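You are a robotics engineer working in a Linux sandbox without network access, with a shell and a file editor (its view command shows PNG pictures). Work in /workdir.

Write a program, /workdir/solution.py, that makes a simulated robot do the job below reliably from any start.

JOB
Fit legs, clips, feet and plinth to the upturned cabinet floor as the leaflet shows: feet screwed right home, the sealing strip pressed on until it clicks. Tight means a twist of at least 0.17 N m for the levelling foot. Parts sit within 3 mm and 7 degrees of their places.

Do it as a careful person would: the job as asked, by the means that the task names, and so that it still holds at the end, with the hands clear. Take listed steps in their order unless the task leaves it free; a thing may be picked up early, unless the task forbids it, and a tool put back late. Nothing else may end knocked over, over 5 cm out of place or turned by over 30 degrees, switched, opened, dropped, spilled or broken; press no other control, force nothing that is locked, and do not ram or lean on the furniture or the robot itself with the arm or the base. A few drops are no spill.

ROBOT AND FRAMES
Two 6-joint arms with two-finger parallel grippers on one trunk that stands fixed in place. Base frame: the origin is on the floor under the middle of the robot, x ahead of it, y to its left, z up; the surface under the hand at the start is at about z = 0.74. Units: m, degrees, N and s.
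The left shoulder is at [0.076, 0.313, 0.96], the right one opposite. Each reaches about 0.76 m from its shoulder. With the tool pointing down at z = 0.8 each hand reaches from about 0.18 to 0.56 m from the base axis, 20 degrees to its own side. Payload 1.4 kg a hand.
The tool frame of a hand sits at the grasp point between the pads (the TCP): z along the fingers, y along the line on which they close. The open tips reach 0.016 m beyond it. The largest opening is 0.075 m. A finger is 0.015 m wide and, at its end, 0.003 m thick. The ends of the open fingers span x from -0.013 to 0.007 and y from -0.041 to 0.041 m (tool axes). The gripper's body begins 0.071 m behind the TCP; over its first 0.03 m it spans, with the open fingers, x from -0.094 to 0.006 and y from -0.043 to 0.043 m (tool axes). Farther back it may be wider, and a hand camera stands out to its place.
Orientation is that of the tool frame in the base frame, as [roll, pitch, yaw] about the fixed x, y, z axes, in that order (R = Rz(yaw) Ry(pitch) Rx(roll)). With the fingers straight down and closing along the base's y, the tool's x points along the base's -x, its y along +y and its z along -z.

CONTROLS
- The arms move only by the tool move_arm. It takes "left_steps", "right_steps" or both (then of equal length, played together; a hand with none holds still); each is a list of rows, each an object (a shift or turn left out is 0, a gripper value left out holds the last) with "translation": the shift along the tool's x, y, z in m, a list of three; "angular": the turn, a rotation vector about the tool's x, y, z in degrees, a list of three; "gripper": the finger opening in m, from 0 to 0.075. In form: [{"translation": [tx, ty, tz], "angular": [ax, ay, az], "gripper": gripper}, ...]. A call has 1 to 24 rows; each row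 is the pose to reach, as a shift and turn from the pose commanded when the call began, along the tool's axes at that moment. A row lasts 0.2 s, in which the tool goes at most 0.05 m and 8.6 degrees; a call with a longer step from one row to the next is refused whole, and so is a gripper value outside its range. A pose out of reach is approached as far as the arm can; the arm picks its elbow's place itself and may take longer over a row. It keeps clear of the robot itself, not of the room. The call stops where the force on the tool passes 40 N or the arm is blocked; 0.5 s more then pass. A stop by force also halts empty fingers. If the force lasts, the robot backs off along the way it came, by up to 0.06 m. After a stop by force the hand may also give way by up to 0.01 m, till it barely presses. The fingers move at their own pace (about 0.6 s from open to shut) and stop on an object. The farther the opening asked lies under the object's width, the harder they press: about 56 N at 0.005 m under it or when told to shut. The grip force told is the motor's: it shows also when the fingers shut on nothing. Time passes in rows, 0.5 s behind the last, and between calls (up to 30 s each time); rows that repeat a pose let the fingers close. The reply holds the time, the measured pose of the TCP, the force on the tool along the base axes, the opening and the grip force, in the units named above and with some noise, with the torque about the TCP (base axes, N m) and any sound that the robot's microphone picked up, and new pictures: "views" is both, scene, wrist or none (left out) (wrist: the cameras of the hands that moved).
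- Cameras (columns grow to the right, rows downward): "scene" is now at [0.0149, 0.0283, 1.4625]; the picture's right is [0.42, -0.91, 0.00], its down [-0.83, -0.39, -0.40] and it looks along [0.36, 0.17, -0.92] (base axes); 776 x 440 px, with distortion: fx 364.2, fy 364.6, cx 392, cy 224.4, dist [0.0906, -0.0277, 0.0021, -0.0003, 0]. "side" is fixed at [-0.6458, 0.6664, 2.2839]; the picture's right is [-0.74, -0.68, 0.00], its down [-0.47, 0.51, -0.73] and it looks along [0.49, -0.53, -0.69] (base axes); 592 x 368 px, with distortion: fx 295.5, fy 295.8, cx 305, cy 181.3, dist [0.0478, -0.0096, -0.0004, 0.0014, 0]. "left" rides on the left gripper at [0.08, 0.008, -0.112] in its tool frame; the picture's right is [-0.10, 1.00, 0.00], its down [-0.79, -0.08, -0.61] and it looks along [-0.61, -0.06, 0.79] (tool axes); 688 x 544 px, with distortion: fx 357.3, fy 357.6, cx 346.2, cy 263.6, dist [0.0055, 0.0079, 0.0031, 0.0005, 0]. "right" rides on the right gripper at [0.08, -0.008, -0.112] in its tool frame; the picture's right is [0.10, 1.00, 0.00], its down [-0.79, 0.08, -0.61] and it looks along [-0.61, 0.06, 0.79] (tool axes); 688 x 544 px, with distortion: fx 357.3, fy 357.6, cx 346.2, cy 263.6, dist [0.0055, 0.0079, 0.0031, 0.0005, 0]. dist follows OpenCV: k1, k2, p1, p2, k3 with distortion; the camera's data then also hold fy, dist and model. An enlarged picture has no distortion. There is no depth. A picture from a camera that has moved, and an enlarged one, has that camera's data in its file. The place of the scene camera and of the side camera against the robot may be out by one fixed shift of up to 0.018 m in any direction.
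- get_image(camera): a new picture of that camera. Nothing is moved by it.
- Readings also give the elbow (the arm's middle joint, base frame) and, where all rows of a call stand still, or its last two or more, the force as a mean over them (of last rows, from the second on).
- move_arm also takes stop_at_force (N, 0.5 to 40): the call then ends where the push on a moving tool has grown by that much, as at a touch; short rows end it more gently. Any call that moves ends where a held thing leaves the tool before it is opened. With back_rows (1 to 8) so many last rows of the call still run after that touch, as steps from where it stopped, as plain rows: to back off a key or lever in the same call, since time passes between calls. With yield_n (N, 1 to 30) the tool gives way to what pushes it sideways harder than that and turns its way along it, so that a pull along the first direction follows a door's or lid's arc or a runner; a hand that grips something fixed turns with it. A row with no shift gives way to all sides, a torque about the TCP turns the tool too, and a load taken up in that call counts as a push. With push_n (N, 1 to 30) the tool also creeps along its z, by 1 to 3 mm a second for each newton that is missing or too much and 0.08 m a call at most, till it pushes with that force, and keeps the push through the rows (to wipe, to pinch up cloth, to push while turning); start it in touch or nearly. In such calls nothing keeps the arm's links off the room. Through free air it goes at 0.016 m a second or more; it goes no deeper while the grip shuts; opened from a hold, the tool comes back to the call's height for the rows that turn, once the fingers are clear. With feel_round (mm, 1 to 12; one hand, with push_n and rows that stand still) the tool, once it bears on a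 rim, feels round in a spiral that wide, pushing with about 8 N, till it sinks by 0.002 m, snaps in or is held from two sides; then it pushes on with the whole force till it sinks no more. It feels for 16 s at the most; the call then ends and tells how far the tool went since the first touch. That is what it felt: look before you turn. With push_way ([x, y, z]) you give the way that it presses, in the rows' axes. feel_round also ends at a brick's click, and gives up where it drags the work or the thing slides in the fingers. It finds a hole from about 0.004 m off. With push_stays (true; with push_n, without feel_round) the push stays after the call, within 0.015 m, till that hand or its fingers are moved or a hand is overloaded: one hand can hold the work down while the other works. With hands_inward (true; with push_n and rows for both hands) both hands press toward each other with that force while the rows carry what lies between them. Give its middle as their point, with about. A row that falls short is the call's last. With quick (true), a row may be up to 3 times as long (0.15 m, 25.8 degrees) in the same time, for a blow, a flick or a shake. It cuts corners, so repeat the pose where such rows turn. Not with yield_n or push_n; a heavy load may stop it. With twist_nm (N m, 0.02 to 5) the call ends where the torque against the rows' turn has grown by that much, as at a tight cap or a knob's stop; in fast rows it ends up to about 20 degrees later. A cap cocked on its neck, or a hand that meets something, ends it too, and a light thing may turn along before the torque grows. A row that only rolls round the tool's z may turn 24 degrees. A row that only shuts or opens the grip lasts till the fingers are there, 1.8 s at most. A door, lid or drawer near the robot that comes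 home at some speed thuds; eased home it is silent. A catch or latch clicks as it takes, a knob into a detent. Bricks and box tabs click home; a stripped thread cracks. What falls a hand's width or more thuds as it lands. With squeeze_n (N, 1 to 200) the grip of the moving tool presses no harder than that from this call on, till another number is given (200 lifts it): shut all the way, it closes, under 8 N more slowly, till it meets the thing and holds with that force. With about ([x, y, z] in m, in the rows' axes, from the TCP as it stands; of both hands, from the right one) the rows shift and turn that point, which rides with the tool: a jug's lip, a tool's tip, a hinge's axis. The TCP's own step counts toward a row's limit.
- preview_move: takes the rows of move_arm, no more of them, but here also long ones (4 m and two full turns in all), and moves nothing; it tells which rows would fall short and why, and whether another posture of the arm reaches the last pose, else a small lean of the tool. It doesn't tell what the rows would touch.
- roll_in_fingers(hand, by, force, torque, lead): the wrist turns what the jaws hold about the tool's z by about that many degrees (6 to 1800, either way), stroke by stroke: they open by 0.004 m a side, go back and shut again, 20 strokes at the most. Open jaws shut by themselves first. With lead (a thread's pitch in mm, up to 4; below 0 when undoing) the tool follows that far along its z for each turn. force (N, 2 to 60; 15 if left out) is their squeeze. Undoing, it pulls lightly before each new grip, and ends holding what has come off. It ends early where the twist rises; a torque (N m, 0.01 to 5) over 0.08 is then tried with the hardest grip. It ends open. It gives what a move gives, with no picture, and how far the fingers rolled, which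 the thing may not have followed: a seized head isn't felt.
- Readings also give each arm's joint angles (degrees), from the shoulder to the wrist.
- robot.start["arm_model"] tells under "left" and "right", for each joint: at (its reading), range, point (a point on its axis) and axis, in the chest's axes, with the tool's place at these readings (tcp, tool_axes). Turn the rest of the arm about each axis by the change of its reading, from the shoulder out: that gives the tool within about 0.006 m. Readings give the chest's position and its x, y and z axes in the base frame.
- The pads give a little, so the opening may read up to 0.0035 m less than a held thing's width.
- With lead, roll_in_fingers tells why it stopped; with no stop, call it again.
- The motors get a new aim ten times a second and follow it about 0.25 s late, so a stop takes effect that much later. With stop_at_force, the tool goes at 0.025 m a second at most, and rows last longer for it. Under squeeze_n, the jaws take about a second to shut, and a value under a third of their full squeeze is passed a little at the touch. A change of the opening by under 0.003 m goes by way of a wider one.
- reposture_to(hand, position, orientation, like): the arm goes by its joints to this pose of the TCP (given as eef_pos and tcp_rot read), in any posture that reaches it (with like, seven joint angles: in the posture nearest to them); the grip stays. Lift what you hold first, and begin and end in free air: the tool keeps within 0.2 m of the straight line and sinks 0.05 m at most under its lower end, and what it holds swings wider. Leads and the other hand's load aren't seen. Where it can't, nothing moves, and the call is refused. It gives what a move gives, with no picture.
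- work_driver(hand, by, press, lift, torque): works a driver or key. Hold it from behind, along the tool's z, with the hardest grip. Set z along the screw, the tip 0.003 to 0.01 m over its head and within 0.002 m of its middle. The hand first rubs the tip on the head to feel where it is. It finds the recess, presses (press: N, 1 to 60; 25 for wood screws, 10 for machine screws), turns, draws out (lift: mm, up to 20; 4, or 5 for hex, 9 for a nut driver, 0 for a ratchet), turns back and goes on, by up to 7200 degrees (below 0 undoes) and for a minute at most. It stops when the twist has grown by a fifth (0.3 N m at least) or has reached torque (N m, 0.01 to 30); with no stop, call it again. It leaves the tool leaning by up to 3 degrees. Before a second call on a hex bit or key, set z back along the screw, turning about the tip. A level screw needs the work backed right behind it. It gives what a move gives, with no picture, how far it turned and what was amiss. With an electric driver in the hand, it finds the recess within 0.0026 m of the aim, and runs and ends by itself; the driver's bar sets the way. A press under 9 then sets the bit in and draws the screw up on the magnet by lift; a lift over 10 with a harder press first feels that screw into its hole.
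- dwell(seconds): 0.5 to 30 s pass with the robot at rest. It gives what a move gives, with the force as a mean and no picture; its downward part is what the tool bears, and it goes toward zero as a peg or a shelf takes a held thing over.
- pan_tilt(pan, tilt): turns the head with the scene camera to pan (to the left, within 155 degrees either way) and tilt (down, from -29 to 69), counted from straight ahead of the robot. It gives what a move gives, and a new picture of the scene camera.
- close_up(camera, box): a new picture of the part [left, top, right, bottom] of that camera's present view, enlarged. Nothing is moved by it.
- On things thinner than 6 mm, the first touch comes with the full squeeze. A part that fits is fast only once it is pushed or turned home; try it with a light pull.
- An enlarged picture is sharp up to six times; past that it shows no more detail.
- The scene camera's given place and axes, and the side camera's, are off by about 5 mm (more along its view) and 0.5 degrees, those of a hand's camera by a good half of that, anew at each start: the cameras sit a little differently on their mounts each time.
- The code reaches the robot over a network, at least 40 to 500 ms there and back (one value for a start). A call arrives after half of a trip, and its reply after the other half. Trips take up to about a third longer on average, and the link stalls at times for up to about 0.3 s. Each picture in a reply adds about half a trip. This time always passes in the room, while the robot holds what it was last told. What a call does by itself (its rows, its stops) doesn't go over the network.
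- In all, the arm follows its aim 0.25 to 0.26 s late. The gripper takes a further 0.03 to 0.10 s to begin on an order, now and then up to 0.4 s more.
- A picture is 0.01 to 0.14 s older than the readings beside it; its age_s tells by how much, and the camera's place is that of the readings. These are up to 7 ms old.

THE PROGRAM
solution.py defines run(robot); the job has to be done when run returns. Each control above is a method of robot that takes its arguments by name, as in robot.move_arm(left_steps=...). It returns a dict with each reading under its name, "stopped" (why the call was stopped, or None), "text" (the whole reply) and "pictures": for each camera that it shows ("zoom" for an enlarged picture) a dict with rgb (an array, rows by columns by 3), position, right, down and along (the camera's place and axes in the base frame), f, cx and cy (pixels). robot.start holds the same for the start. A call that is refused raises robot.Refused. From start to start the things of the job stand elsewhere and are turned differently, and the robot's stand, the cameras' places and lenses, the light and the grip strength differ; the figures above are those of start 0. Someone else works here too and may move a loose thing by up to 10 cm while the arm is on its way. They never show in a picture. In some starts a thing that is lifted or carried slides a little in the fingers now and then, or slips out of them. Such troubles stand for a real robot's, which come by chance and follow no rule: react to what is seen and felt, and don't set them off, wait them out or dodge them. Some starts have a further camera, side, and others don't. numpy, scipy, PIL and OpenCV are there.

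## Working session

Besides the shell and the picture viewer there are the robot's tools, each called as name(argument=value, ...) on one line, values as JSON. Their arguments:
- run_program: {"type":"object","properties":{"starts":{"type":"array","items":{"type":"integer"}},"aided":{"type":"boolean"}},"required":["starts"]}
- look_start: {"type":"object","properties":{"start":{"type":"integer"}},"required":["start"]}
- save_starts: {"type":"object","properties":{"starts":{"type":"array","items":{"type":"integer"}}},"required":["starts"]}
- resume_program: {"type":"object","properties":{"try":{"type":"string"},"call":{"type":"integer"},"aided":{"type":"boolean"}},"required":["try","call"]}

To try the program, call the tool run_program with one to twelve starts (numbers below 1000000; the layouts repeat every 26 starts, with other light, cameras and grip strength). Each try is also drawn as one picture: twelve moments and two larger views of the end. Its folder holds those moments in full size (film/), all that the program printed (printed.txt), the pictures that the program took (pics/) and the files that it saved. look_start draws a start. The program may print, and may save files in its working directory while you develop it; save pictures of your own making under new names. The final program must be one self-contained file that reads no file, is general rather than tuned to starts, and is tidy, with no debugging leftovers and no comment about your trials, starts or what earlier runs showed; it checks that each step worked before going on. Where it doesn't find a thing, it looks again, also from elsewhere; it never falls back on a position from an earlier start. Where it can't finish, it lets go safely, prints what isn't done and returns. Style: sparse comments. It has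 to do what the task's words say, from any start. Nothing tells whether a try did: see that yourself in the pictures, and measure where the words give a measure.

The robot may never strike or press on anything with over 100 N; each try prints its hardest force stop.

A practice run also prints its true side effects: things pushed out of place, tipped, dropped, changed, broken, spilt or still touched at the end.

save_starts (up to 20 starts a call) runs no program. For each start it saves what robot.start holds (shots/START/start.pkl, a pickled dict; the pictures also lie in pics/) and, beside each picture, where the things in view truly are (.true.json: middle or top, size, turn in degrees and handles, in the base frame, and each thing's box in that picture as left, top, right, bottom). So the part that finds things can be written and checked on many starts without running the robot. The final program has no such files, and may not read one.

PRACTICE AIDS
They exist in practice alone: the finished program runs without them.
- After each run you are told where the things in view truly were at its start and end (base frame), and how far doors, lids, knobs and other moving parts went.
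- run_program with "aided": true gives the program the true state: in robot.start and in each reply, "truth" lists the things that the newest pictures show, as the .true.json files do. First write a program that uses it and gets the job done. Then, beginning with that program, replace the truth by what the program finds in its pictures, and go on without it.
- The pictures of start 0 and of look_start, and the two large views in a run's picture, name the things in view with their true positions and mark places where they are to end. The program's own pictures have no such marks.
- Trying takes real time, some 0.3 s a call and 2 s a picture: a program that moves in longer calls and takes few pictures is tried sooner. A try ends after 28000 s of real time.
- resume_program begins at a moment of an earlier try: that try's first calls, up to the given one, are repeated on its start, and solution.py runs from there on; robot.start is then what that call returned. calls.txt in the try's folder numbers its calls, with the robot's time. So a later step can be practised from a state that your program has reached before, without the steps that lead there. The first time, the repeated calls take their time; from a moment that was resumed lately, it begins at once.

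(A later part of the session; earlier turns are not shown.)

```bash
cd /workdir && cat src/world.py
```

```text
# ---------------------------------------------------------------- the table and the things on it

PARK = {'left': pose(rz(75) @ ry(180), (0.12, 0.58, 1.0)), 'right': pose(rz(-10) @ ry(135), (0.29, -0.34, 1.19))}


class World:
    """What is known of the table and the things on it, and the looking that keeps it true."""

    def __init__(self, robot):
        self.robot = robot
        self.arms = {hand: Arm(robot, hand) for hand in SIDE}
        self.arms['left'].partner, self.arms['right'].partner = self.arms['right'], self.arms['left']
        self.slab, self.table, self.walls = (Frame(np.eye(4), None, SLAB) for _ in range(3))
        self.extent = np.zeros((0, 2))
        self.spread_table(np.array([[0.1, -0.6], [1.1, 0.95]]))
        self.floor = self.head = self.whole = None
        self.anchors, self.fixtures, self.parts, self.studies = [], [], [], []

    @property
    def bodies(self):
        return [self.table, self.slab] + self.anchors + self.fixtures + self.parts

    @property
    def laden(self):
        return next((arm for arm in self.arms.values() if arm.load is not None), None)

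    def without(self, *bodies):
        return [body for body in self.bodies if body not in bodies]

    def loose(self, shape=None):
        return [part for part in self.parts if part.parent is None and shape in (None, part.shape)]

    def neighbours(self, part, within):
        spots = apply(part.pose, surface(part.shape))
        return [other for other in self.loose() if other is not part and Solids([other]).distance(spots, 1.0).min() < within]

    def missing(self, shape):
        return COUNT[shape] - sum(part.shape is shape for part in self.parts)

    def terrain(self, *without, mover=None, extra=()):
        """The obstacles; for an arm that is about to move, the other arm is one of them."""
        standing = self.without(self.table, self.slab, *without, *(arm.load for arm in self.arms.values()))
        overhead = [self.slab, self.walls]
        if mover is not None:
            other = mover.partner
            overhead += other.bodies + [other.load] * (other.load is not None)
        return Terrain([*standing, *extra], overhead)

    def spread_table(self, corners):
        (x0, y0), (x1, y1) = corners / MM
        top = TABLE_Z / MM
        self.table.shape = block_shape(TABLE, ((x0 + 5, x1 - 5), (y0 + 5, y1 - 5), (top - 30, top)))
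        self.walls.shape = block_shape(UNKNOWN, ((-200, 900), (y1 + 32, y1 + 300), (0, 1600)),
                                       ((-200, 900), (y0 - 300, y0 - 110), (0, 1600)))

    def measure_table(self, study):
        blue = (study.odds[TABLE] > study.odds[:ROBOT].max(0) + 2).astype(np.uint8)
        row, column = np.nonzero(cv2.morphologyEx(blue, cv2.MORPH_OPEN, np.ones((5, 5))))
        spots, eye = study.view.ground(2 * np.column_stack([column, row]), TABLE_Z)[:, :2], study.view.frame.pose[:3, 3]
        sharp = np.linalg.norm(spots - eye[:2], axis=1) < 1.6 * (eye[2] - TABLE_Z)
        if sharp.sum() > 500:
            spots = np.concatenate([self.extent, np.percentile(spots[sharp], (0.05, 99.95), 0)])
            self.extent = np.array([spots.min(0), spots.max(0)])
            self.spread_table(self.extent)

    def travel(self, arm, T, grip=None, extra=(), **options):
        if arm.adrift:
            arm.anchor()
        terrain = self.terrain(mover=arm, extra=extra)
        path, depth = find_path(arm, arm.solve(T), terrain, arm.load, max(arm.width, grip or 0))
        LOG('travel', arm.hand, T[:3, 3], len(path), 'cut %.1f' % (depth * 1e3))  #D
        if depth > 0.012:
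            raise Trouble(f'no clear way for the {arm.hand} arm')
        arm.trim[:] = 0
        aims = arm.aims(path)
        arm.send(aims + aims[-1:] * 2, grip, 1.0 if arm.load is None else 0.65, **options)

    def park(self, arm):
        if arm.load is None and gap(arm.pose, PARK[arm.hand])[0] > 0.06:
            self.travel(arm, PARK[arm.hand], OPEN)

    def still(self, view):
        """The view, and the arms in it, fixed as they stand now."""
        view.frame = Frame(view.frame.pose)
        view.hiders = [Frame(body.pose, None, body.shape) for arm in self.arms.values() for body in arm.bodies]
        view.hiders.append(Frame(self.slab.pose, None, SLAB_SHADE))
        return view

    def look(self, arm, again=True):
        """Takes a picture with a hand's camera, and corrects the arm and the floor's place by it."""
        if arm.picture is None:
            arm.send([arm.sent], views='wrist')
        arm.expect_camera()
        view, camera, arm.picture = View(arm.picture, arm.camera), arm.camera, None
        view.hiders = [body for each in self.arms.values() for body in each.bodies]
        free = [camera] + self.anchors
        for anchor in self.anchors:
            anchor.expect(anchor.spread + level(0.03, 0.1))
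        expected = [(frame.local, frame.spread) for frame in free]
        for width in (1, 2.5, 4):
            spread = (3 * camera.spread + spreads(0.5, 2)) * width
            search(view, trace([view], self.anchors, self.bodies), camera, spread, int(400 * width))
            traced = fit([view], self.anchors, self.bodies, free, (5, 3, 2), 400)
            (share, count), (floor_share, floor_count) = support(traced), support(traced, self.floor)
            LOG('look', arm.hand, 'sup %.2f %d floor %.2f %d' % (share, count, floor_share, floor_count), 'cam', tw(camera.prior, camera.local), 'floor', tw(self.floor.prior, self.floor.local)[2:5])  #D
            astray = floor_count > 50 and floor_share < 0.55
            if count >= 40 and share > 0.55 and not astray:
                arm.learn()
                break
            for frame, (local, spread) in zip(free, expected):
                frame.local, frame.spread = local, spread
        else:
            if again and count >= 40:
                return self.look(arm, False)
            if astray and abs(apply(inv(self.floor.pose), arm.pose[:3, 3])[:2]).max() < 0.15:
                SHOT(view, traced, 'astray')  #D
                raise Trouble('the cabinet floor is not where it was')
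        self.slab.local = blend(*(each.base for each in self.arms.values()), 0.5)
        view.traced = traced  #D
        return self.still(view)

    def find_floor(self, whole):
        turns = range(0, 360, 5) if self.floor is None else heading(self.floor.pose[:3, 0]) + np.arange(-45, 46, 3)
        return match_plan(plan_view(whole, TABLE_Z + 0.016), FLOOR, turns, TONES * EMPHASIS, cv2.TM_CCOEFF_NORMED)

    def find_boards(self, whole):
        tone = plan_view(whole, TABLE_Z + 0.012) / EMPHASIS
        x, y = ((self.floor.pose[:2, 3] - PLAN_CORNER) / PLAN_CELL).astype(int)
        around = tone[max(x - 40, 0):x + 60, max(y - 130, 0):y + 130].reshape(-1, 3)
        odds = likelihoods(tone - np.median(around[around[:, 1] < np.percentile(around[:, 1], 35)], 0) + TONES[TABLE])
        wood = np.subtract(*np.clip(odds[[WOOD, TABLE]] - odds.max(0) + 1.5, 0, 1)).astype(np.float32)
        paint = np.where(np.arange(len(TONES)) == WOOD, 1, -1)
        for side in (1, -1):
            shape, half = board_shape(side), wood * ((np.arange(PLAN_SIZE[1]) - y) * side > 0)
            yield Frame(match_plan(half, shape, range(-130, -49, 3), paint, cv2.TM_CCORR), None, shape)

    def enlarged(self, whole):
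        """A sharp view of the work area from the head."""
        corners = list(itertools.product((-0.25, 0.3), (-0.6, 0.62), (0, 0.06)))
        pixels = whole.project(self.floor.pose[:3, 3] + corners)[0]
        low, high = np.maximum(pixels.min(0), 0), np.minimum(pixels.max(0), whole.size - 1)
        size = whole.size * max((high - low) / 1.9 / whole.size)
        tiles = []
        for corner in itertools.product((0, 1), (0, 1)):
            first = np.clip(low + np.array(corner) * (high - low - size), 0, whole.size - size - 1)
            box = [int(edge) for edge in (*first, *(first + size))]
            tiles.append(self.robot.close_up(camera='scene', box=box)['pictures']['zoom'])
        return mosaic(whole, tiles, self.head)

    def overview(self):
        """Looks from the head, finds the floor and the boards, and returns the picture's study."""
        first = self.head is None
        if first:
            picture = self.robot.pan_tilt(pan=15, tilt=62)['pictures']['scene']
            self.head = Frame(camera_pose(picture))
            self.head.expect(spreads(0.5, 12))
        else:
            picture = self.robot.get_image(camera='scene')['pictures']['scene']
            self.head.expect(self.head.spread + spreads(0.02, 0.2))
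        whole = self.whole = View(picture, self.head)
        if first:
            self.floor = Frame(self.find_floor(whole), None, FLOOR)
            self.anchors = [self.floor, *self.find_boards(whole)]
        view = self.still(self.enlarged(whole))
        view.frame, known = self.head, [(frame, frame.local) for frame in [self.head] + self.anchors]
        for attempt in range(3):
            for anchor in self.anchors:
                anchor.expect(level(3, 8))
                search(view, trace([view], [anchor], self.bodies), anchor, anchor.spread)
                anchor.expect()
            traced = fit([view], self.anchors, self.bodies, [self.head] + self.anchors, (12, 6, 3, 2), 400)
            LOG('overview', ['%.2f %d' % support(traced, a) for a in self.anchors], self.floor.pose[:3, 3], heading(self.floor.pose[:3, 0]))  #D
            if support(traced, self.floor)[0] > 0.65:
                return Study(self.still(view), self.bodies)
            self.floor.local = self.find_floor(whole)
        for frame, local in known:
            frame.local = local
        if first:
            self.floor = self.head = None
        raise Trouble('the cabinet floor was not found')

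    def search_parts(self, shapes):
        for shape in shapes:
            for study in self.studies:
                study.explain(self.bodies)
            if self.missing(shape):
                self.parts += detect(shape, self.missing(shape), self.studies, self.bodies, self.terrain())

    def scan(self, arm, points, worth):
        """Looks at the worthiest of these points with a hand's camera, from high enough for all that may stand there."""
        cover = [Frame(np.eye(4), None, block_shape(UNKNOWN, ((0, 1100), (-600, 1000), (740, 858))))]
        for _, T in viewpoints(arm, points, worth, 0.36, self.terrain(mover=arm, extra=cover), Solids(self.bodies))[:1]:
            self.travel(arm, T, OPEN, cover if arm.pose[2, 3] > 0.88 else [], views='wrist')
            self.studies.append(Study(self.look(arm), self.bodies))
            self.measure_table(self.studies[-1])

    def survey(self):
        """Finds where everything is: from the head, and with the hands' cameras as long as parts are missing."""
        for arm in self.arms.values():
            self.park(arm)
        first, self.studies = not self.parts, []
        self.studies = [study := self.overview()]
        if first:
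            self.measure_table(study)
            self.fixtures = []
            study.explain(self.bodies)
            self.fixtures = [Frame(sheet.pose, None, LEAFLET_STAND)
                             for sheet in detect(LEAFLET, 1, [study], self.bodies, self.terrain())]
        self.parts = [part for part in self.parts if self.is_there(part, study)]
        self.search_parts([PLINTH] if first else COUNT)
        x, y = np.meshgrid(np.arange(-0.24, 0.27, 0.03), np.arange(-0.54, 0.6, 0.03))
        offsets = np.column_stack([x.ravel(), y.ravel(), np.full(x.size, 0.03)])
        points = self.floor.pose[:3, 3] + offsets
        in_front = self.terrain().height(points) < TABLE_Z + 0.13
        for attempt in range(3):
            if not first and not any(map(self.missing, COUNT)):
                break
            for arm in (self.arms['right'], self.arms['left']):
                if first:
                    self.scan(arm, points, (abs(offsets) < 0.15).all(1) * 1.0)
                for _ in range(2):
                    worth = 0.25 ** sum(study.shows(points) for study in self.studies)
                    self.scan(arm, points, worth * in_front * (offsets[:, 1] * SIDE[arm.hand] < 0.05))
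                self.park(arm)
            if first:
                self.parts, first = [], False
            self.search_parts(COUNT)
        self.studies = []
        REPORT(self)  #D

    def is_there(self, part, study):
        """False where a picture should show a part and does not."""
        study.explain(self.without(part))
        evidence, area = study.judge(part)
        share, count = support(matched([study.view], part, self.bodies, 3), within=2.5)
        LOG('there', NAME[part.shape], part.middle, '%.2f %.0f' % (evidence / (area + 1e-9), area * 1e6), '%.2f %d' % (share, count)) if evidence < 0.3 * area else 0  #D
        return area < 0.015 * part.shape.radius or evidence > 0 or count > 12 and share > (0.7 if part.parent is None else 0.5)

    def close_up(self, part):
        """A sharp view of a part and the floor from the head, set by the floor."""
        corners = [apply(body.pose, body.shape.corners) for body in (part, self.floor)]
        pixels, size = self.whole.project(np.concatenate(corners))[0], self.whole.size
        box = np.clip([pixels.min(0) - 6, pixels.max(0) + 6], 0, size - 1).astype(int).ravel().tolist()
        view = self.still(View(self.robot.close_up(camera='scene', box=box)['pictures']['zoom'], self.head))
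        view.frame.expect(spreads(0.15, 2))
        traced = fit([view], [self.floor], self.bodies, [view.frame], (8, 4, 2), 400)
        share, slack = support(traced)[0], 60 * (part.middle[2] - 0.9)
        if slack > 0:
            search(view, trace([view], [part], self.bodies), view.frame, spreads(0.01, slack))
        LOG('close up', '%.2f %d' % support(traced), tw(view.frame.prior, view.frame.local))  #D
        view.traced = traced  #D
        return [view] if share > 0.6 else []

    def views_of(self, arm, part):
        return [self.look(arm)] + (self.close_up(part) if part.shape.radius > 0.1 else [])

    def refit(self, views, part, spread):
        """Fits a part to fresh views, starting within a spread of where it is. Returns how well that went."""
        search(views[0], trace(views[:1], [part], self.bodies), part, spread)
        traced = fit(views, [part], self.bodies, [part], (6, 4, 2.5, 2))
        if part.shape in (PLINTH, STRIP) and edge_score(traced) > 0:
            traced = slide(views, part, self.bodies)
        share, count = support(traced, within=1.6)
        if count < 12:
            share = 0.6 + edge_score(traced) / (sum(len(edges.trust) for edges in traced) + 1)
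        LOG('refit', NAME[part.shape], '%.2f %d score %.0f' % (share, count, edge_score(traced)), tw(part.prior, part.local), 'sd', np.sqrt(np.diag(part.spread)) * [57, 57, 57, 1e3, 1e3, 1e3])  #D
        for view in views: SHOT(view, traced, 'refit')  #D
        return share, edge_score(traced)

    def clearness(self, arm, part, T):
        """How many clear edge points of a part the hand's camera would see with the tool at T."""
        arm.camera.local, arm.lens.hiders = T @ inv(arm.tool.local), [arm.tool, *arm.fingers, Frame(self.slab.pose, None, SLAB_SHADE)]
        count = support(trace([arm.lens], [part], self.bodies))[1]
        arm.place_hand()
        return count

    def check_load(self, arm, doubtful=False):
        """Measures how the part lies in the hand. False where the pictures do not show it there."""
        part = arm.load
        views, results, middle = self.views_of(arm, part), [], apply(inv(arm.grasp), part.shape.middle)
        starts = [(arm.grasp, part.local, 2), (arm.grasp, part.local, 12)]
        others = [other.pose for other in lookalikes(part)]
        others += [shifted(part.pose, -slide * way_out(arm.pose)) for slide in (0.012, 0.024, 0.036)]
        starts += [(inv(T) @ arm.pose, inv(arm.pose) @ T, 4) for T in others]
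        for grasp, local, width in starts:
            arm.hold(part, grasp)
            part.local = local
            share, score = self.refit(views, part, part.spread * width)
            results.append((score - (4 + 0.1 * abs(score)) * bool(results), share, grasp, part.local))
            if results[0][1] > 0.75 and not doubtful:
                break
        _, share, grasp, local = max(results, key=lambda result: result[0])
        if share < 0.45:
            grasp, local = starts[0][:2]
        distance, turn = gap(grasp, inv(local))
        if np.linalg.norm(apply(local, part.shape.middle) - middle) > 0.016:
            arm.mishaps += 2
        arm.hold(part, grasp if distance < 0.006 and turn < 10 else inv(local))
        part.local = local
        return share >= 0.45

    def examine(self, arm, part, studies):
        """Finds a loose part again in a new close picture, together with the earlier ones if it has not moved."""
        shape, bodies, terrain = part.shape, self.without(part), self.terrain(part)
        study = Study(self.look(arm), bodies)
        if study.judge(part)[1] < 0.008 * shape.radius:
            LOG('examine: hidden')  #D
            return 0.0
        guesses = [Frame(part.pose, None, shape)]
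        if shape.radius < 0.1 or not studies:
            guesses += study.guesses(shape, study.view.project(part.middle)[0], terrain)
        studies.append(study)
        found, quality = best_guess(guesses, study, studies, bodies, terrain)
        evidence, area = study.judge(found)
        LOG('examine', NAME[shape], 'q %.2f ev %.2f' % (quality, evidence / (area + 1e-9)), 'moved', (found.middle - part.middle) * 1e3, '%.0f deg' % turn_between(shape, found.pose, part.pose), TRUTH(found))  #D
        traced = matched([study.view], found, bodies + [found], 2)
        share, count = support(traced, within=1.8)
        SHOT(study.view, traced, 'examine')  #D
        if (quality < 0.9 or evidence < 0.1 * area) and (share < 0.8 or count < 50):
            del studies[:-1]
            found = next(iter(detect(shape, 1, studies, bodies, terrain)), None)
            if found is None:
                self.parts.remove(part)
                raise Trouble(f'the {NAME[shape]} is not where it was')
        part.local = min((found.local @ same for same in SAME[shape]), key=lambda T: gap(T, part.local)[1])
        return quality

    def visit(self, arm, part):
        """Looks at a loose part from one side or several, until its pose is sure. Returns the pictures' studies."""
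        studies, solids = [], Solids(self.without(part, self.slab) + [Frame(self.slab.pose, None, SLAB_SHADE)])
        self.park(arm.partner)
        for attempt in range(3):
            points = apply(part.pose, surface(part.shape))
            options = viewpoints(arm, points, np.ones(len(points)), 0.15 + part.shape.radius, self.terrain(mover=arm), solids)
            if options:
                _, T = max(options[:20], key=lambda option: option[0] * self.clearness(arm, part, option[1]))
                self.travel(arm, T, OPEN, views='wrist')
                quality = self.examine(arm, part, studies)
                if quality > 1.5 and (len(studies) > 1 or part.pose[2, 2] > 0.995):
                    break
        return studies
```

```bash
cd /workdir && cat src/vision.py
```

```text
# ---------------------------------------------------------------- fitting shapes to pictures

# For each material, lit and shaded: log brightness, warmth and hue against white, then their spreads.
LOOKS = np.array([
    [[-1.15, -0.012, 0.008, 0.42, 0.022, 0.016], [-1.85, 0.05, 0.005, 0.33, 0.065, 0.035]],
    [[0.00, -0.03, 0.000, 0.15, 0.035, 0.018], [-0.60, 0.00, 0.000, 0.40, 0.040, 0.018]],
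    [[-0.60, -0.28, -0.010, 0.15, 0.030, 0.020], [-1.50, -0.26, 0.000, 0.25, 0.050, 0.030]],
    [[-0.48, 0.215, -0.064, 0.14, 0.028, 0.016], [-1.05, 0.24, -0.058, 0.35, 0.055, 0.020]],
    [[-0.85, 0.24, -0.003, 0.28, 0.040, 0.017], [-1.15, 0.35, -0.030, 0.22, 0.030, 0.018]],
    [[-0.65, 0.45, -0.010, 0.17, 0.070, 0.045], [-1.45, 0.59, -0.020, 0.33, 0.100, 0.060]],
    [[-0.45, 0.00, 0.000, 0.19, 0.018, 0.012], [-1.05, 0.07, -0.005, 0.28, 0.065, 0.018]],
    [[-0.17, -0.012, -0.004, 0.13, 0.018, 0.012], [-0.55, 0.03, -0.003, 0.25, 0.040, 0.014]],
    [[-0.70, 0.03, 0.000, 0.25, 0.035, 0.015], [-1.30, 0.06, 0.000, 0.28, 0.045, 0.020]],
    [[-1.30, 0.00, 0.000, 0.50, 0.050, 0.030], [-1.30, 0.00, 0.000, 0.50, 0.050, 0.030]],
    [[-0.82, -0.16, -0.030, 0.16, 0.020, 0.015], [-1.45, -0.15, -0.025, 0.35, 0.040, 0.025]],
    [[-0.80, 0.00, 0.000, 0.90, 0.300, 0.100], [-0.80, 0.00, 0.000, 0.90, 0.300, 0.100]]], np.float32)
TONES = LOOKS[:, 0, :3]
EMPHASIS, SHADE = np.array([1.0, 3.4, 3.0], np.float32), np.array([0.6, 0, 0])
DICE = np.random.default_rng(0)


def tones(rgb):
    log = np.log(np.maximum(rgb, 0) + np.float32(14))
    return log @ np.array([[1 / 3, 0.5, 0.77], [1 / 3, 0, -1.41], [1 / 3, -0.5, 0.64]], np.float32)


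def likelihoods(tone):
    """The log likelihood of each material at each pixel of a white-balanced picture."""
    planes = np.ascontiguousarray(np.moveaxis(tone, -1, 0))

    def likelihood(look):
        miss = sum(((plane - mean) / spread) ** 2 for plane, mean, spread in zip(planes, look, look[3:]))
        return -np.log(look[3:]).sum() - 5.5 * np.log1p(miss / 8)

    return np.stack([np.maximum(likelihood(lit), likelihood(shaded)) for lit, shaded in LOOKS])


def camera_pose(picture):
    u, _, v = np.linalg.svd(np.stack([picture['right'], picture['down'], picture['along']], 1))
    return pose(u @ v, picture['position'])


class View:
    """An undistorted picture taken by the camera whose pose is the given frame."""

    def __init__(self, picture, frame):
        self.frame = frame
        self.f = np.array([picture['f'], picture.get('fy', picture['f'])], float)
        self.c = np.array([picture['cx'], picture['cy']], float) - 0.5
        self.rgb = np.ascontiguousarray(picture['rgb'])
        self.size = np.array(self.rgb.shape[1::-1])
        if 'dist' in picture:
            K = np.array([[self.f[0], 0, self.c[0]], [0, self.f[1], self.c[1]], [0, 0, 1]])
            grid = cv2.initUndistortRectifyMap(K, np.array(picture['dist'], float), None, K,
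                                               tuple(self.size), cv2.CV_32FC1)
            self.rgb = cv2.remap(self.rgb, *grid, cv2.INTER_CUBIC, borderMode=cv2.BORDER_REPLICATE)
        self.smooth = cv2.GaussianBlur(self.rgb.astype(np.float32), (0, 0), 0.6)
        self.tones, self.hiders = {2: cv2.pyrDown(tones(self.smooth))}, []
        for blur in (4, 8):
            self.tones[blur] = cv2.pyrDown(self.tones[blur // 2])

    def tone(self, pixels, blur):
        return (tones(lookup(self.smooth, pixels)) if blur == 1 else lookup(self.tones[blur], pixels / blur)) * EMPHASIS

    def project(self, points):
        q = apply(inv(self.frame.pose), points)
        return q[..., :2] / np.maximum(q[..., 2:], 0.01) * self.f + self.c, q[..., 2]

    def rays(self, pixels):
        q = (np.asarray(pixels, float) - self.c) / self.f
        return unit(np.concatenate([q, np.ones_like(q[..., :1])], -1) @ self.frame.pose[:3, :3].T)

    def ground(self, pixels, z):
        eye, rays = self.frame.pose[:3, 3], self.rays(pixels)
        return eye + rays * (z - eye[2]) / np.minimum(rays[..., 2:], -1e-3)

    def inside(self, pixels, margin=3):
        return ((pixels > margin) & (pixels < self.size - 1 - margin)).all(-1)

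    def sees(self, body):
        q = apply(inv(self.frame.pose), body.middle)
        return (abs(q[:2] - (self.size / 2 - self.c) / self.f * q[2])
                < self.size / 2 / self.f * q[2] + 1.6 * body.shape.radius).all()


def lookup(image, pixels):
    flat = pixels.reshape(len(pixels), -1, 2).astype(np.float32)
    out = cv2.remap(image, flat, None, cv2.INTER_LINEAR, borderMode=cv2.BORDER_REPLICATE)
    return out.reshape(pixels.shape[:-1] + image.shape[2:])


def render(view, bodies, stride, box=None):
    """Inverse depth and material of the bodies at every stride-th pixel of a box of the view."""
    low, high = (np.zeros(2, int), (view.size - 1) // stride + 1) if box is None else box
    u, v = (((np.arange(low[i], high[i]) * stride - view.c[i]) / view.f[i]).astype(np.float32) for i in (0, 1))
    near, label = np.zeros((len(v), len(u)), np.float32), np.full((len(v), len(u)), UNKNOWN, np.uint8)
    to_camera = inv(view.frame.pose)
    for body in bodies:
        T = to_camera @ body.pose
        for planes, (material, corners) in zip(body.shape.planes @ inv(T), body.shape.solids):
            q = apply(T, corners)
            if q[:, 2].max() < 0.01:
                continue
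            spots = (q[:, :2] / np.maximum(q[:, 2:], 1e-4) * view.f + view.c) / stride - low
            (a, b), (c, d) = np.clip([spots.min(0), spots.max(0) + 1], 0, high - low).astype(int)
            planes = planes[planes[:, :3].any(1)]
            front = planes[:, 3] > 0
            if a < c and b < d and front.any():
                k = (-planes[:, :3] / (planes[:, 3:] + 1e-12)).astype(np.float32)[:, :, None, None]
                w = (k[:, 0] * u[a:c] + k[:, 2]) + k[:, 1] * v[b:d, None]
                enter = w[front].min(0)
                hit = enter > np.maximum(w[~front].max(0, initial=0), near[b:d, a:c])
                near[b:d, a:c][hit], label[b:d, a:c][hit] = enter[hit], material
    return near, label


def agreement(seen, change):
    """How well a change of tone seen across an edge bears out the expected one, from 0 to 1."""
    size = np.sqrt(np.einsum('...i,...i', change, change)) + 1e-6
    along = np.einsum('...i,...i', seen, change) / size
    cosine = along / (np.sqrt(np.einsum('...i,...i', seen, seen)) + 1e-6)
    return np.clip(along / np.minimum(0.45 * size, 0.5), 0, 1) * np.clip(cosine / 0.6, 0, 1)


class Edges:
    """The edge points of a body that a view should show, and the change of tone across each."""

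    def __init__(self, view, body, bodies, solids, most=260):
        self.view, self.body = view, body
        T, eye = body.pose, view.frame.pose[:3, 3]
        lines = body.shape.edges(apply(inv(T), eye))
        points = apply(T, lines[:, :3])
        pixels, depth = view.project(points)
        along = view.project(points + MM * lines[:, 3:] @ T[:3, :3].T)[0] - pixels
        keep = np.flatnonzero(view.inside(pixels) & (depth > 0.04)
                              & (np.linalg.norm(along, axis=1) > 0.25 * MM * view.f[0] / np.maximum(depth, 0.01)))
        keep = keep[np.linspace(0, len(keep) - 1, min(len(keep), 3 * most)).astype(int)]
        normal = unit(along[keep] @ np.array([[0.0, 1], [-1, 0]]))
        span = np.maximum(1.0, 0.45 * MM * view.f[0] / depth[keep])[:, None]
        rays = view.rays(np.concatenate([pixels[keep] - span * normal, pixels[keep] + span * normal]))
        far, solid, face = (a.reshape(2, len(keep), *a.shape[1:]) for a in solids.cast(eye, rays))
        hits = eye + rays.reshape(2, -1, 3) * far[..., None]
        own = ((solids.owner[solid] == bodies.index(body))
               & (abs(((hits - points[keep]) * face).sum(-1)) < 0.6 * MM)
               & (np.linalg.norm(hits - points[keep], axis=-1) < 0.012))
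        behind = far > np.linalg.norm(points[keep] - eye, axis=1) - 0.002
        material = solids.materials[solid]
        tone = TONES[material] + SHADE * (np.maximum(face[..., 2:], 0) - 1)
        change = (tone[1] - tone[0]) * EMPHASIS
        strong = (np.linalg.norm(change, axis=1) > 0.35) & (material != UNKNOWN).all(0) & (material[0] != material[1])
        crease = ((face[0] * face[1]).sum(1) < 0.8) | (abs(far[0] - far[1]) > 0.02)
        good = np.flatnonzero(own.any(0) & (own | behind).all(0) & (strong | crease))
        good = good[np.linspace(0, len(good) - 1, min(len(good), most)).astype(int)]
        self.local, self.normal = lines[keep[good], :3], normal[good]
        self.changes, self.strong, self.materials = change[None, good], strong[good], material[:, good]
        self.clear = self.strong
        if body.parent is not None and body.parent.shape is HAND:
            # A held part may lie in the hand's deep shade, and show against anything in the room.
            shade = (own[0, good, None] * 1.0 - own[1, good, None]) * [1.0, 0, 0]
            self.changes = np.concatenate([self.changes, self.changes + shade])
            self.clear = self.strong | (self.materials == UNKNOWN).any(0)
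        self.found, self.trust = pixels[keep[good]], np.zeros(len(good))

    def pixels(self):
        return self.view.project(apply(self.body.pose, self.local))[0]

    def match(self, radius):
        """Finds the picture's edge near each point, within radius pixels."""
        if not len(self.local):
            return
        steps = np.arange(-math.ceil(radius) - 3, math.ceil(radius) + 4.0)
        middle = self.pixels()
        track = middle[:, None] + steps[None, :, None] * self.normal[:, None]
        side = 1.2 * (self.normal @ np.array([[0.0, 1], [-1, 0]]))[:, None]
        profile = sum(lookup(self.view.smooth, track + k * side) for k in (-1, 0, 1)) / 3
        slope = np.linalg.norm(profile[:, 4:-2] - profile[:, 2:-4], axis=-1)
        before = np.linalg.norm(profile[:, 3:-3] - profile[:, 1:-5], axis=-1)
        after = np.linalg.norm(profile[:, 5:-1] - profile[:, 3:-3], axis=-1)
        tone = tones(profile) * EMPHASIS
        seen = tone[:, 5:-1] - tone[:, 1:-5]
        plain = 0.5 * np.clip((np.linalg.norm(seen, axis=-1) - 0.06) / 0.2, 0, 1)
        alike = (self.materials[0] == self.materials[1])[:, None]
        plain = np.where(alike & (np.linalg.norm(seen[..., 1:], axis=-1) > 0.25 + 0.5 * abs(seen[..., 0])), 0, plain)
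        score = np.where(self.strong[:, None], agreement(seen, self.changes[:, :, None]).max(0), plain)
        score = score * ((slope >= before) & (slope > after) & (slope > 4)) * self.view.inside(track[:, 3:-3], 2)
        best = (score * np.exp(-0.7 * (steps[3:-3] / radius) ** 2)).argmax(1)
        pick = np.arange(len(best)), best
        fine = 0.5 * (before[pick] - after[pick]) / (before[pick] + after[pick] - 2 * slope[pick] - 1e-6)
        self.found = middle + (steps[3:-3][best] + np.clip(fine, -0.5, 0.5))[:, None] * self.normal
        self.trust = score[pick]

    def misses(self):
        return ((self.found - self.pixels()) * self.normal).sum(1)

    def rows(self, free):
        """How each point moves across its edge with the free frames."""
        C = self.view.frame.pose
        points = apply(self.body.pose, self.local)
        q = apply(inv(C), points)
        n = self.normal * self.view.f / q[:, 2:]
        pull = np.concatenate([n, -(n * q[:, :2]).sum(1, keepdims=True) / q[:, 2:]], 1) @ C[:3, :3].T
        J = np.zeros((len(points), 6 * len(free)))
        for i, frame in enumerate(free):
            sign = int(self.body.rides(frame)) - int(self.view.frame.rides(frame))
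            if sign:
                T = frame.pose
                J[:, 6 * i:6 * i + 3] = sign * np.cross(points - T[:3, 3], pull) @ T[:3, :3]
                J[:, 6 * i + 3:6 * i + 6] = sign * pull @ T[:3, :3]
        return J


def trace(views, targets, bodies, most=260):
    traced = []
    for view in views:
        solids = Solids(bodies + view.hiders)
        traced += [Edges(view, body, bodies, solids, most) for body in targets if view.sees(body)]
    return [edges for edges in traced if len(edges.local)]


def fit(views, targets, bodies, free, radii=(8, 4, 2.5, 2), most=260):
    """Moves the free frames till the targets' edges lie on those of the pictures."""
    for radius in radii:
        traced = trace(views, targets, bodies, most)
        for edges in traced:
            edges.match(radius)
        for width in (0.6, 0.4, 0.3):
            H, b = np.zeros((6 * len(free),) * 2), np.zeros(6 * len(free))
            for edges in traced:
                miss, J = edges.misses(), edges.rows(free)
                w = edges.trust / (1 + (miss / (width * radius)) ** 2) ** 2 / max(1.0, 0.4 * radius) ** 2
                H += J.T @ (J * w[:, None])
                b += J.T @ (w * miss)
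            for i, frame in enumerate(free):
                own = slice(6 * i, 6 * i + 6)
                H[own, own] += frame.weight
                b[own] += frame.weight @ twist(frame.local, frame.prior)
            for frame, step in zip(free, np.linalg.solve(H, b).reshape(-1, 6)):
                frame.local = twisted(frame.local, step)
    spread = np.linalg.inv(H)
    for i, frame in enumerate(free):
        frame.spread = spread[6 * i:6 * i + 6, 6 * i:6 * i + 6]
    return traced


def support(traced, body=None, within=1.3):
    """The share of the clear edge points that the pictures bear out, and their number."""
    hits = [(edges.trust * (abs(edges.misses()) < within))[edges.clear] > 0.3
            for edges in traced if body is None or edges.body is body]
    hits = np.concatenate(hits) if hits else np.zeros(0)
    return hits.sum() / max(len(hits), 1), len(hits)


def poses_of(twists):
    T = np.tile(np.eye(4), (len(twists), 1, 1))
    T[:, :3, :3], T[:, :3, 3] = Rotation.from_rotvec(twists[:, :3]).as_matrix(), twists[:, 3:]
    return T


def search(view, traced, frame, spread, count=500):
    """Moves a body, or the camera, to the pose within this spread that the picture bears out best."""
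    if sum(edges.clear.sum() for edges in traced) < 8:
        return
    parts = [(apply(e.body.pose, e.local), e.normal, e.changes.swapaxes(0, 1), e.strong, e.clear) for e in traced]
    points, normal, changes, strong, clear = (np.concatenate(part) for part in zip(*parts))
    some = np.flatnonzero(clear)[np.linspace(0, clear.sum() - 1, min(clear.sum(), 130)).astype(int)]
    points, normal, changes, strong = points[some], normal[some], changes[some].astype(np.float32), strong[some]
    beside = points + view.project(points)[1][:, None] / view.f[0] * (normal @ view.frame.pose[:3, :2].T)
    local = apply(inv(frame.pose), np.concatenate([points, beside])).astype(np.float32)
    seen_from, root = inv(view.frame.pose) @ frame.pose, np.linalg.cholesky(spread)
    best, width, blur = np.zeros((1, 6)), 1.0, 9
    while blur > 1:
        draws = best[np.arange(count) % len(best)] + width * DICE.normal(size=(count, 6))
        draws[:len(best)] = best
        q = carried((seen_from @ poses_of(draws @ root.T)).astype(np.float32), local)
        spots, across = np.split(q[..., :2] / np.maximum(q[..., 2:], 0.01) * view.f.astype(np.float32)
                                 + view.c.astype(np.float32), 2, 1)
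        if width == 1:
            scatter = np.median(spots.std(0).max(-1))
        blur = 2 ** int(np.clip(np.log2(width * scatter / 2.5 + 1e-6), 0, 3))
        across = (across - spots) * (0.5 + blur)
        seen = view.tone(spots + across, blur) - view.tone(spots - across, blur)
        score = agreement(seen, changes.swapaxes(0, 1)[:, None]).max(0)
        score[:, ~strong] = np.minimum(np.linalg.norm(seen[:, ~strong], axis=-1), 0.7)
        score = (score * view.inside(spots)).mean(1) - 0.004 * (draws ** 2).sum(1)
        best = draws[np.argsort(-score)[:count // 25]]
        blur, width = 9 if width * scatter > 2.5 else 1, width * 0.5
    step = poses_of(best[:1] @ root.T)[0]
    frame.local = frame.local @ (inv(step) if frame is view.frame else step)
```

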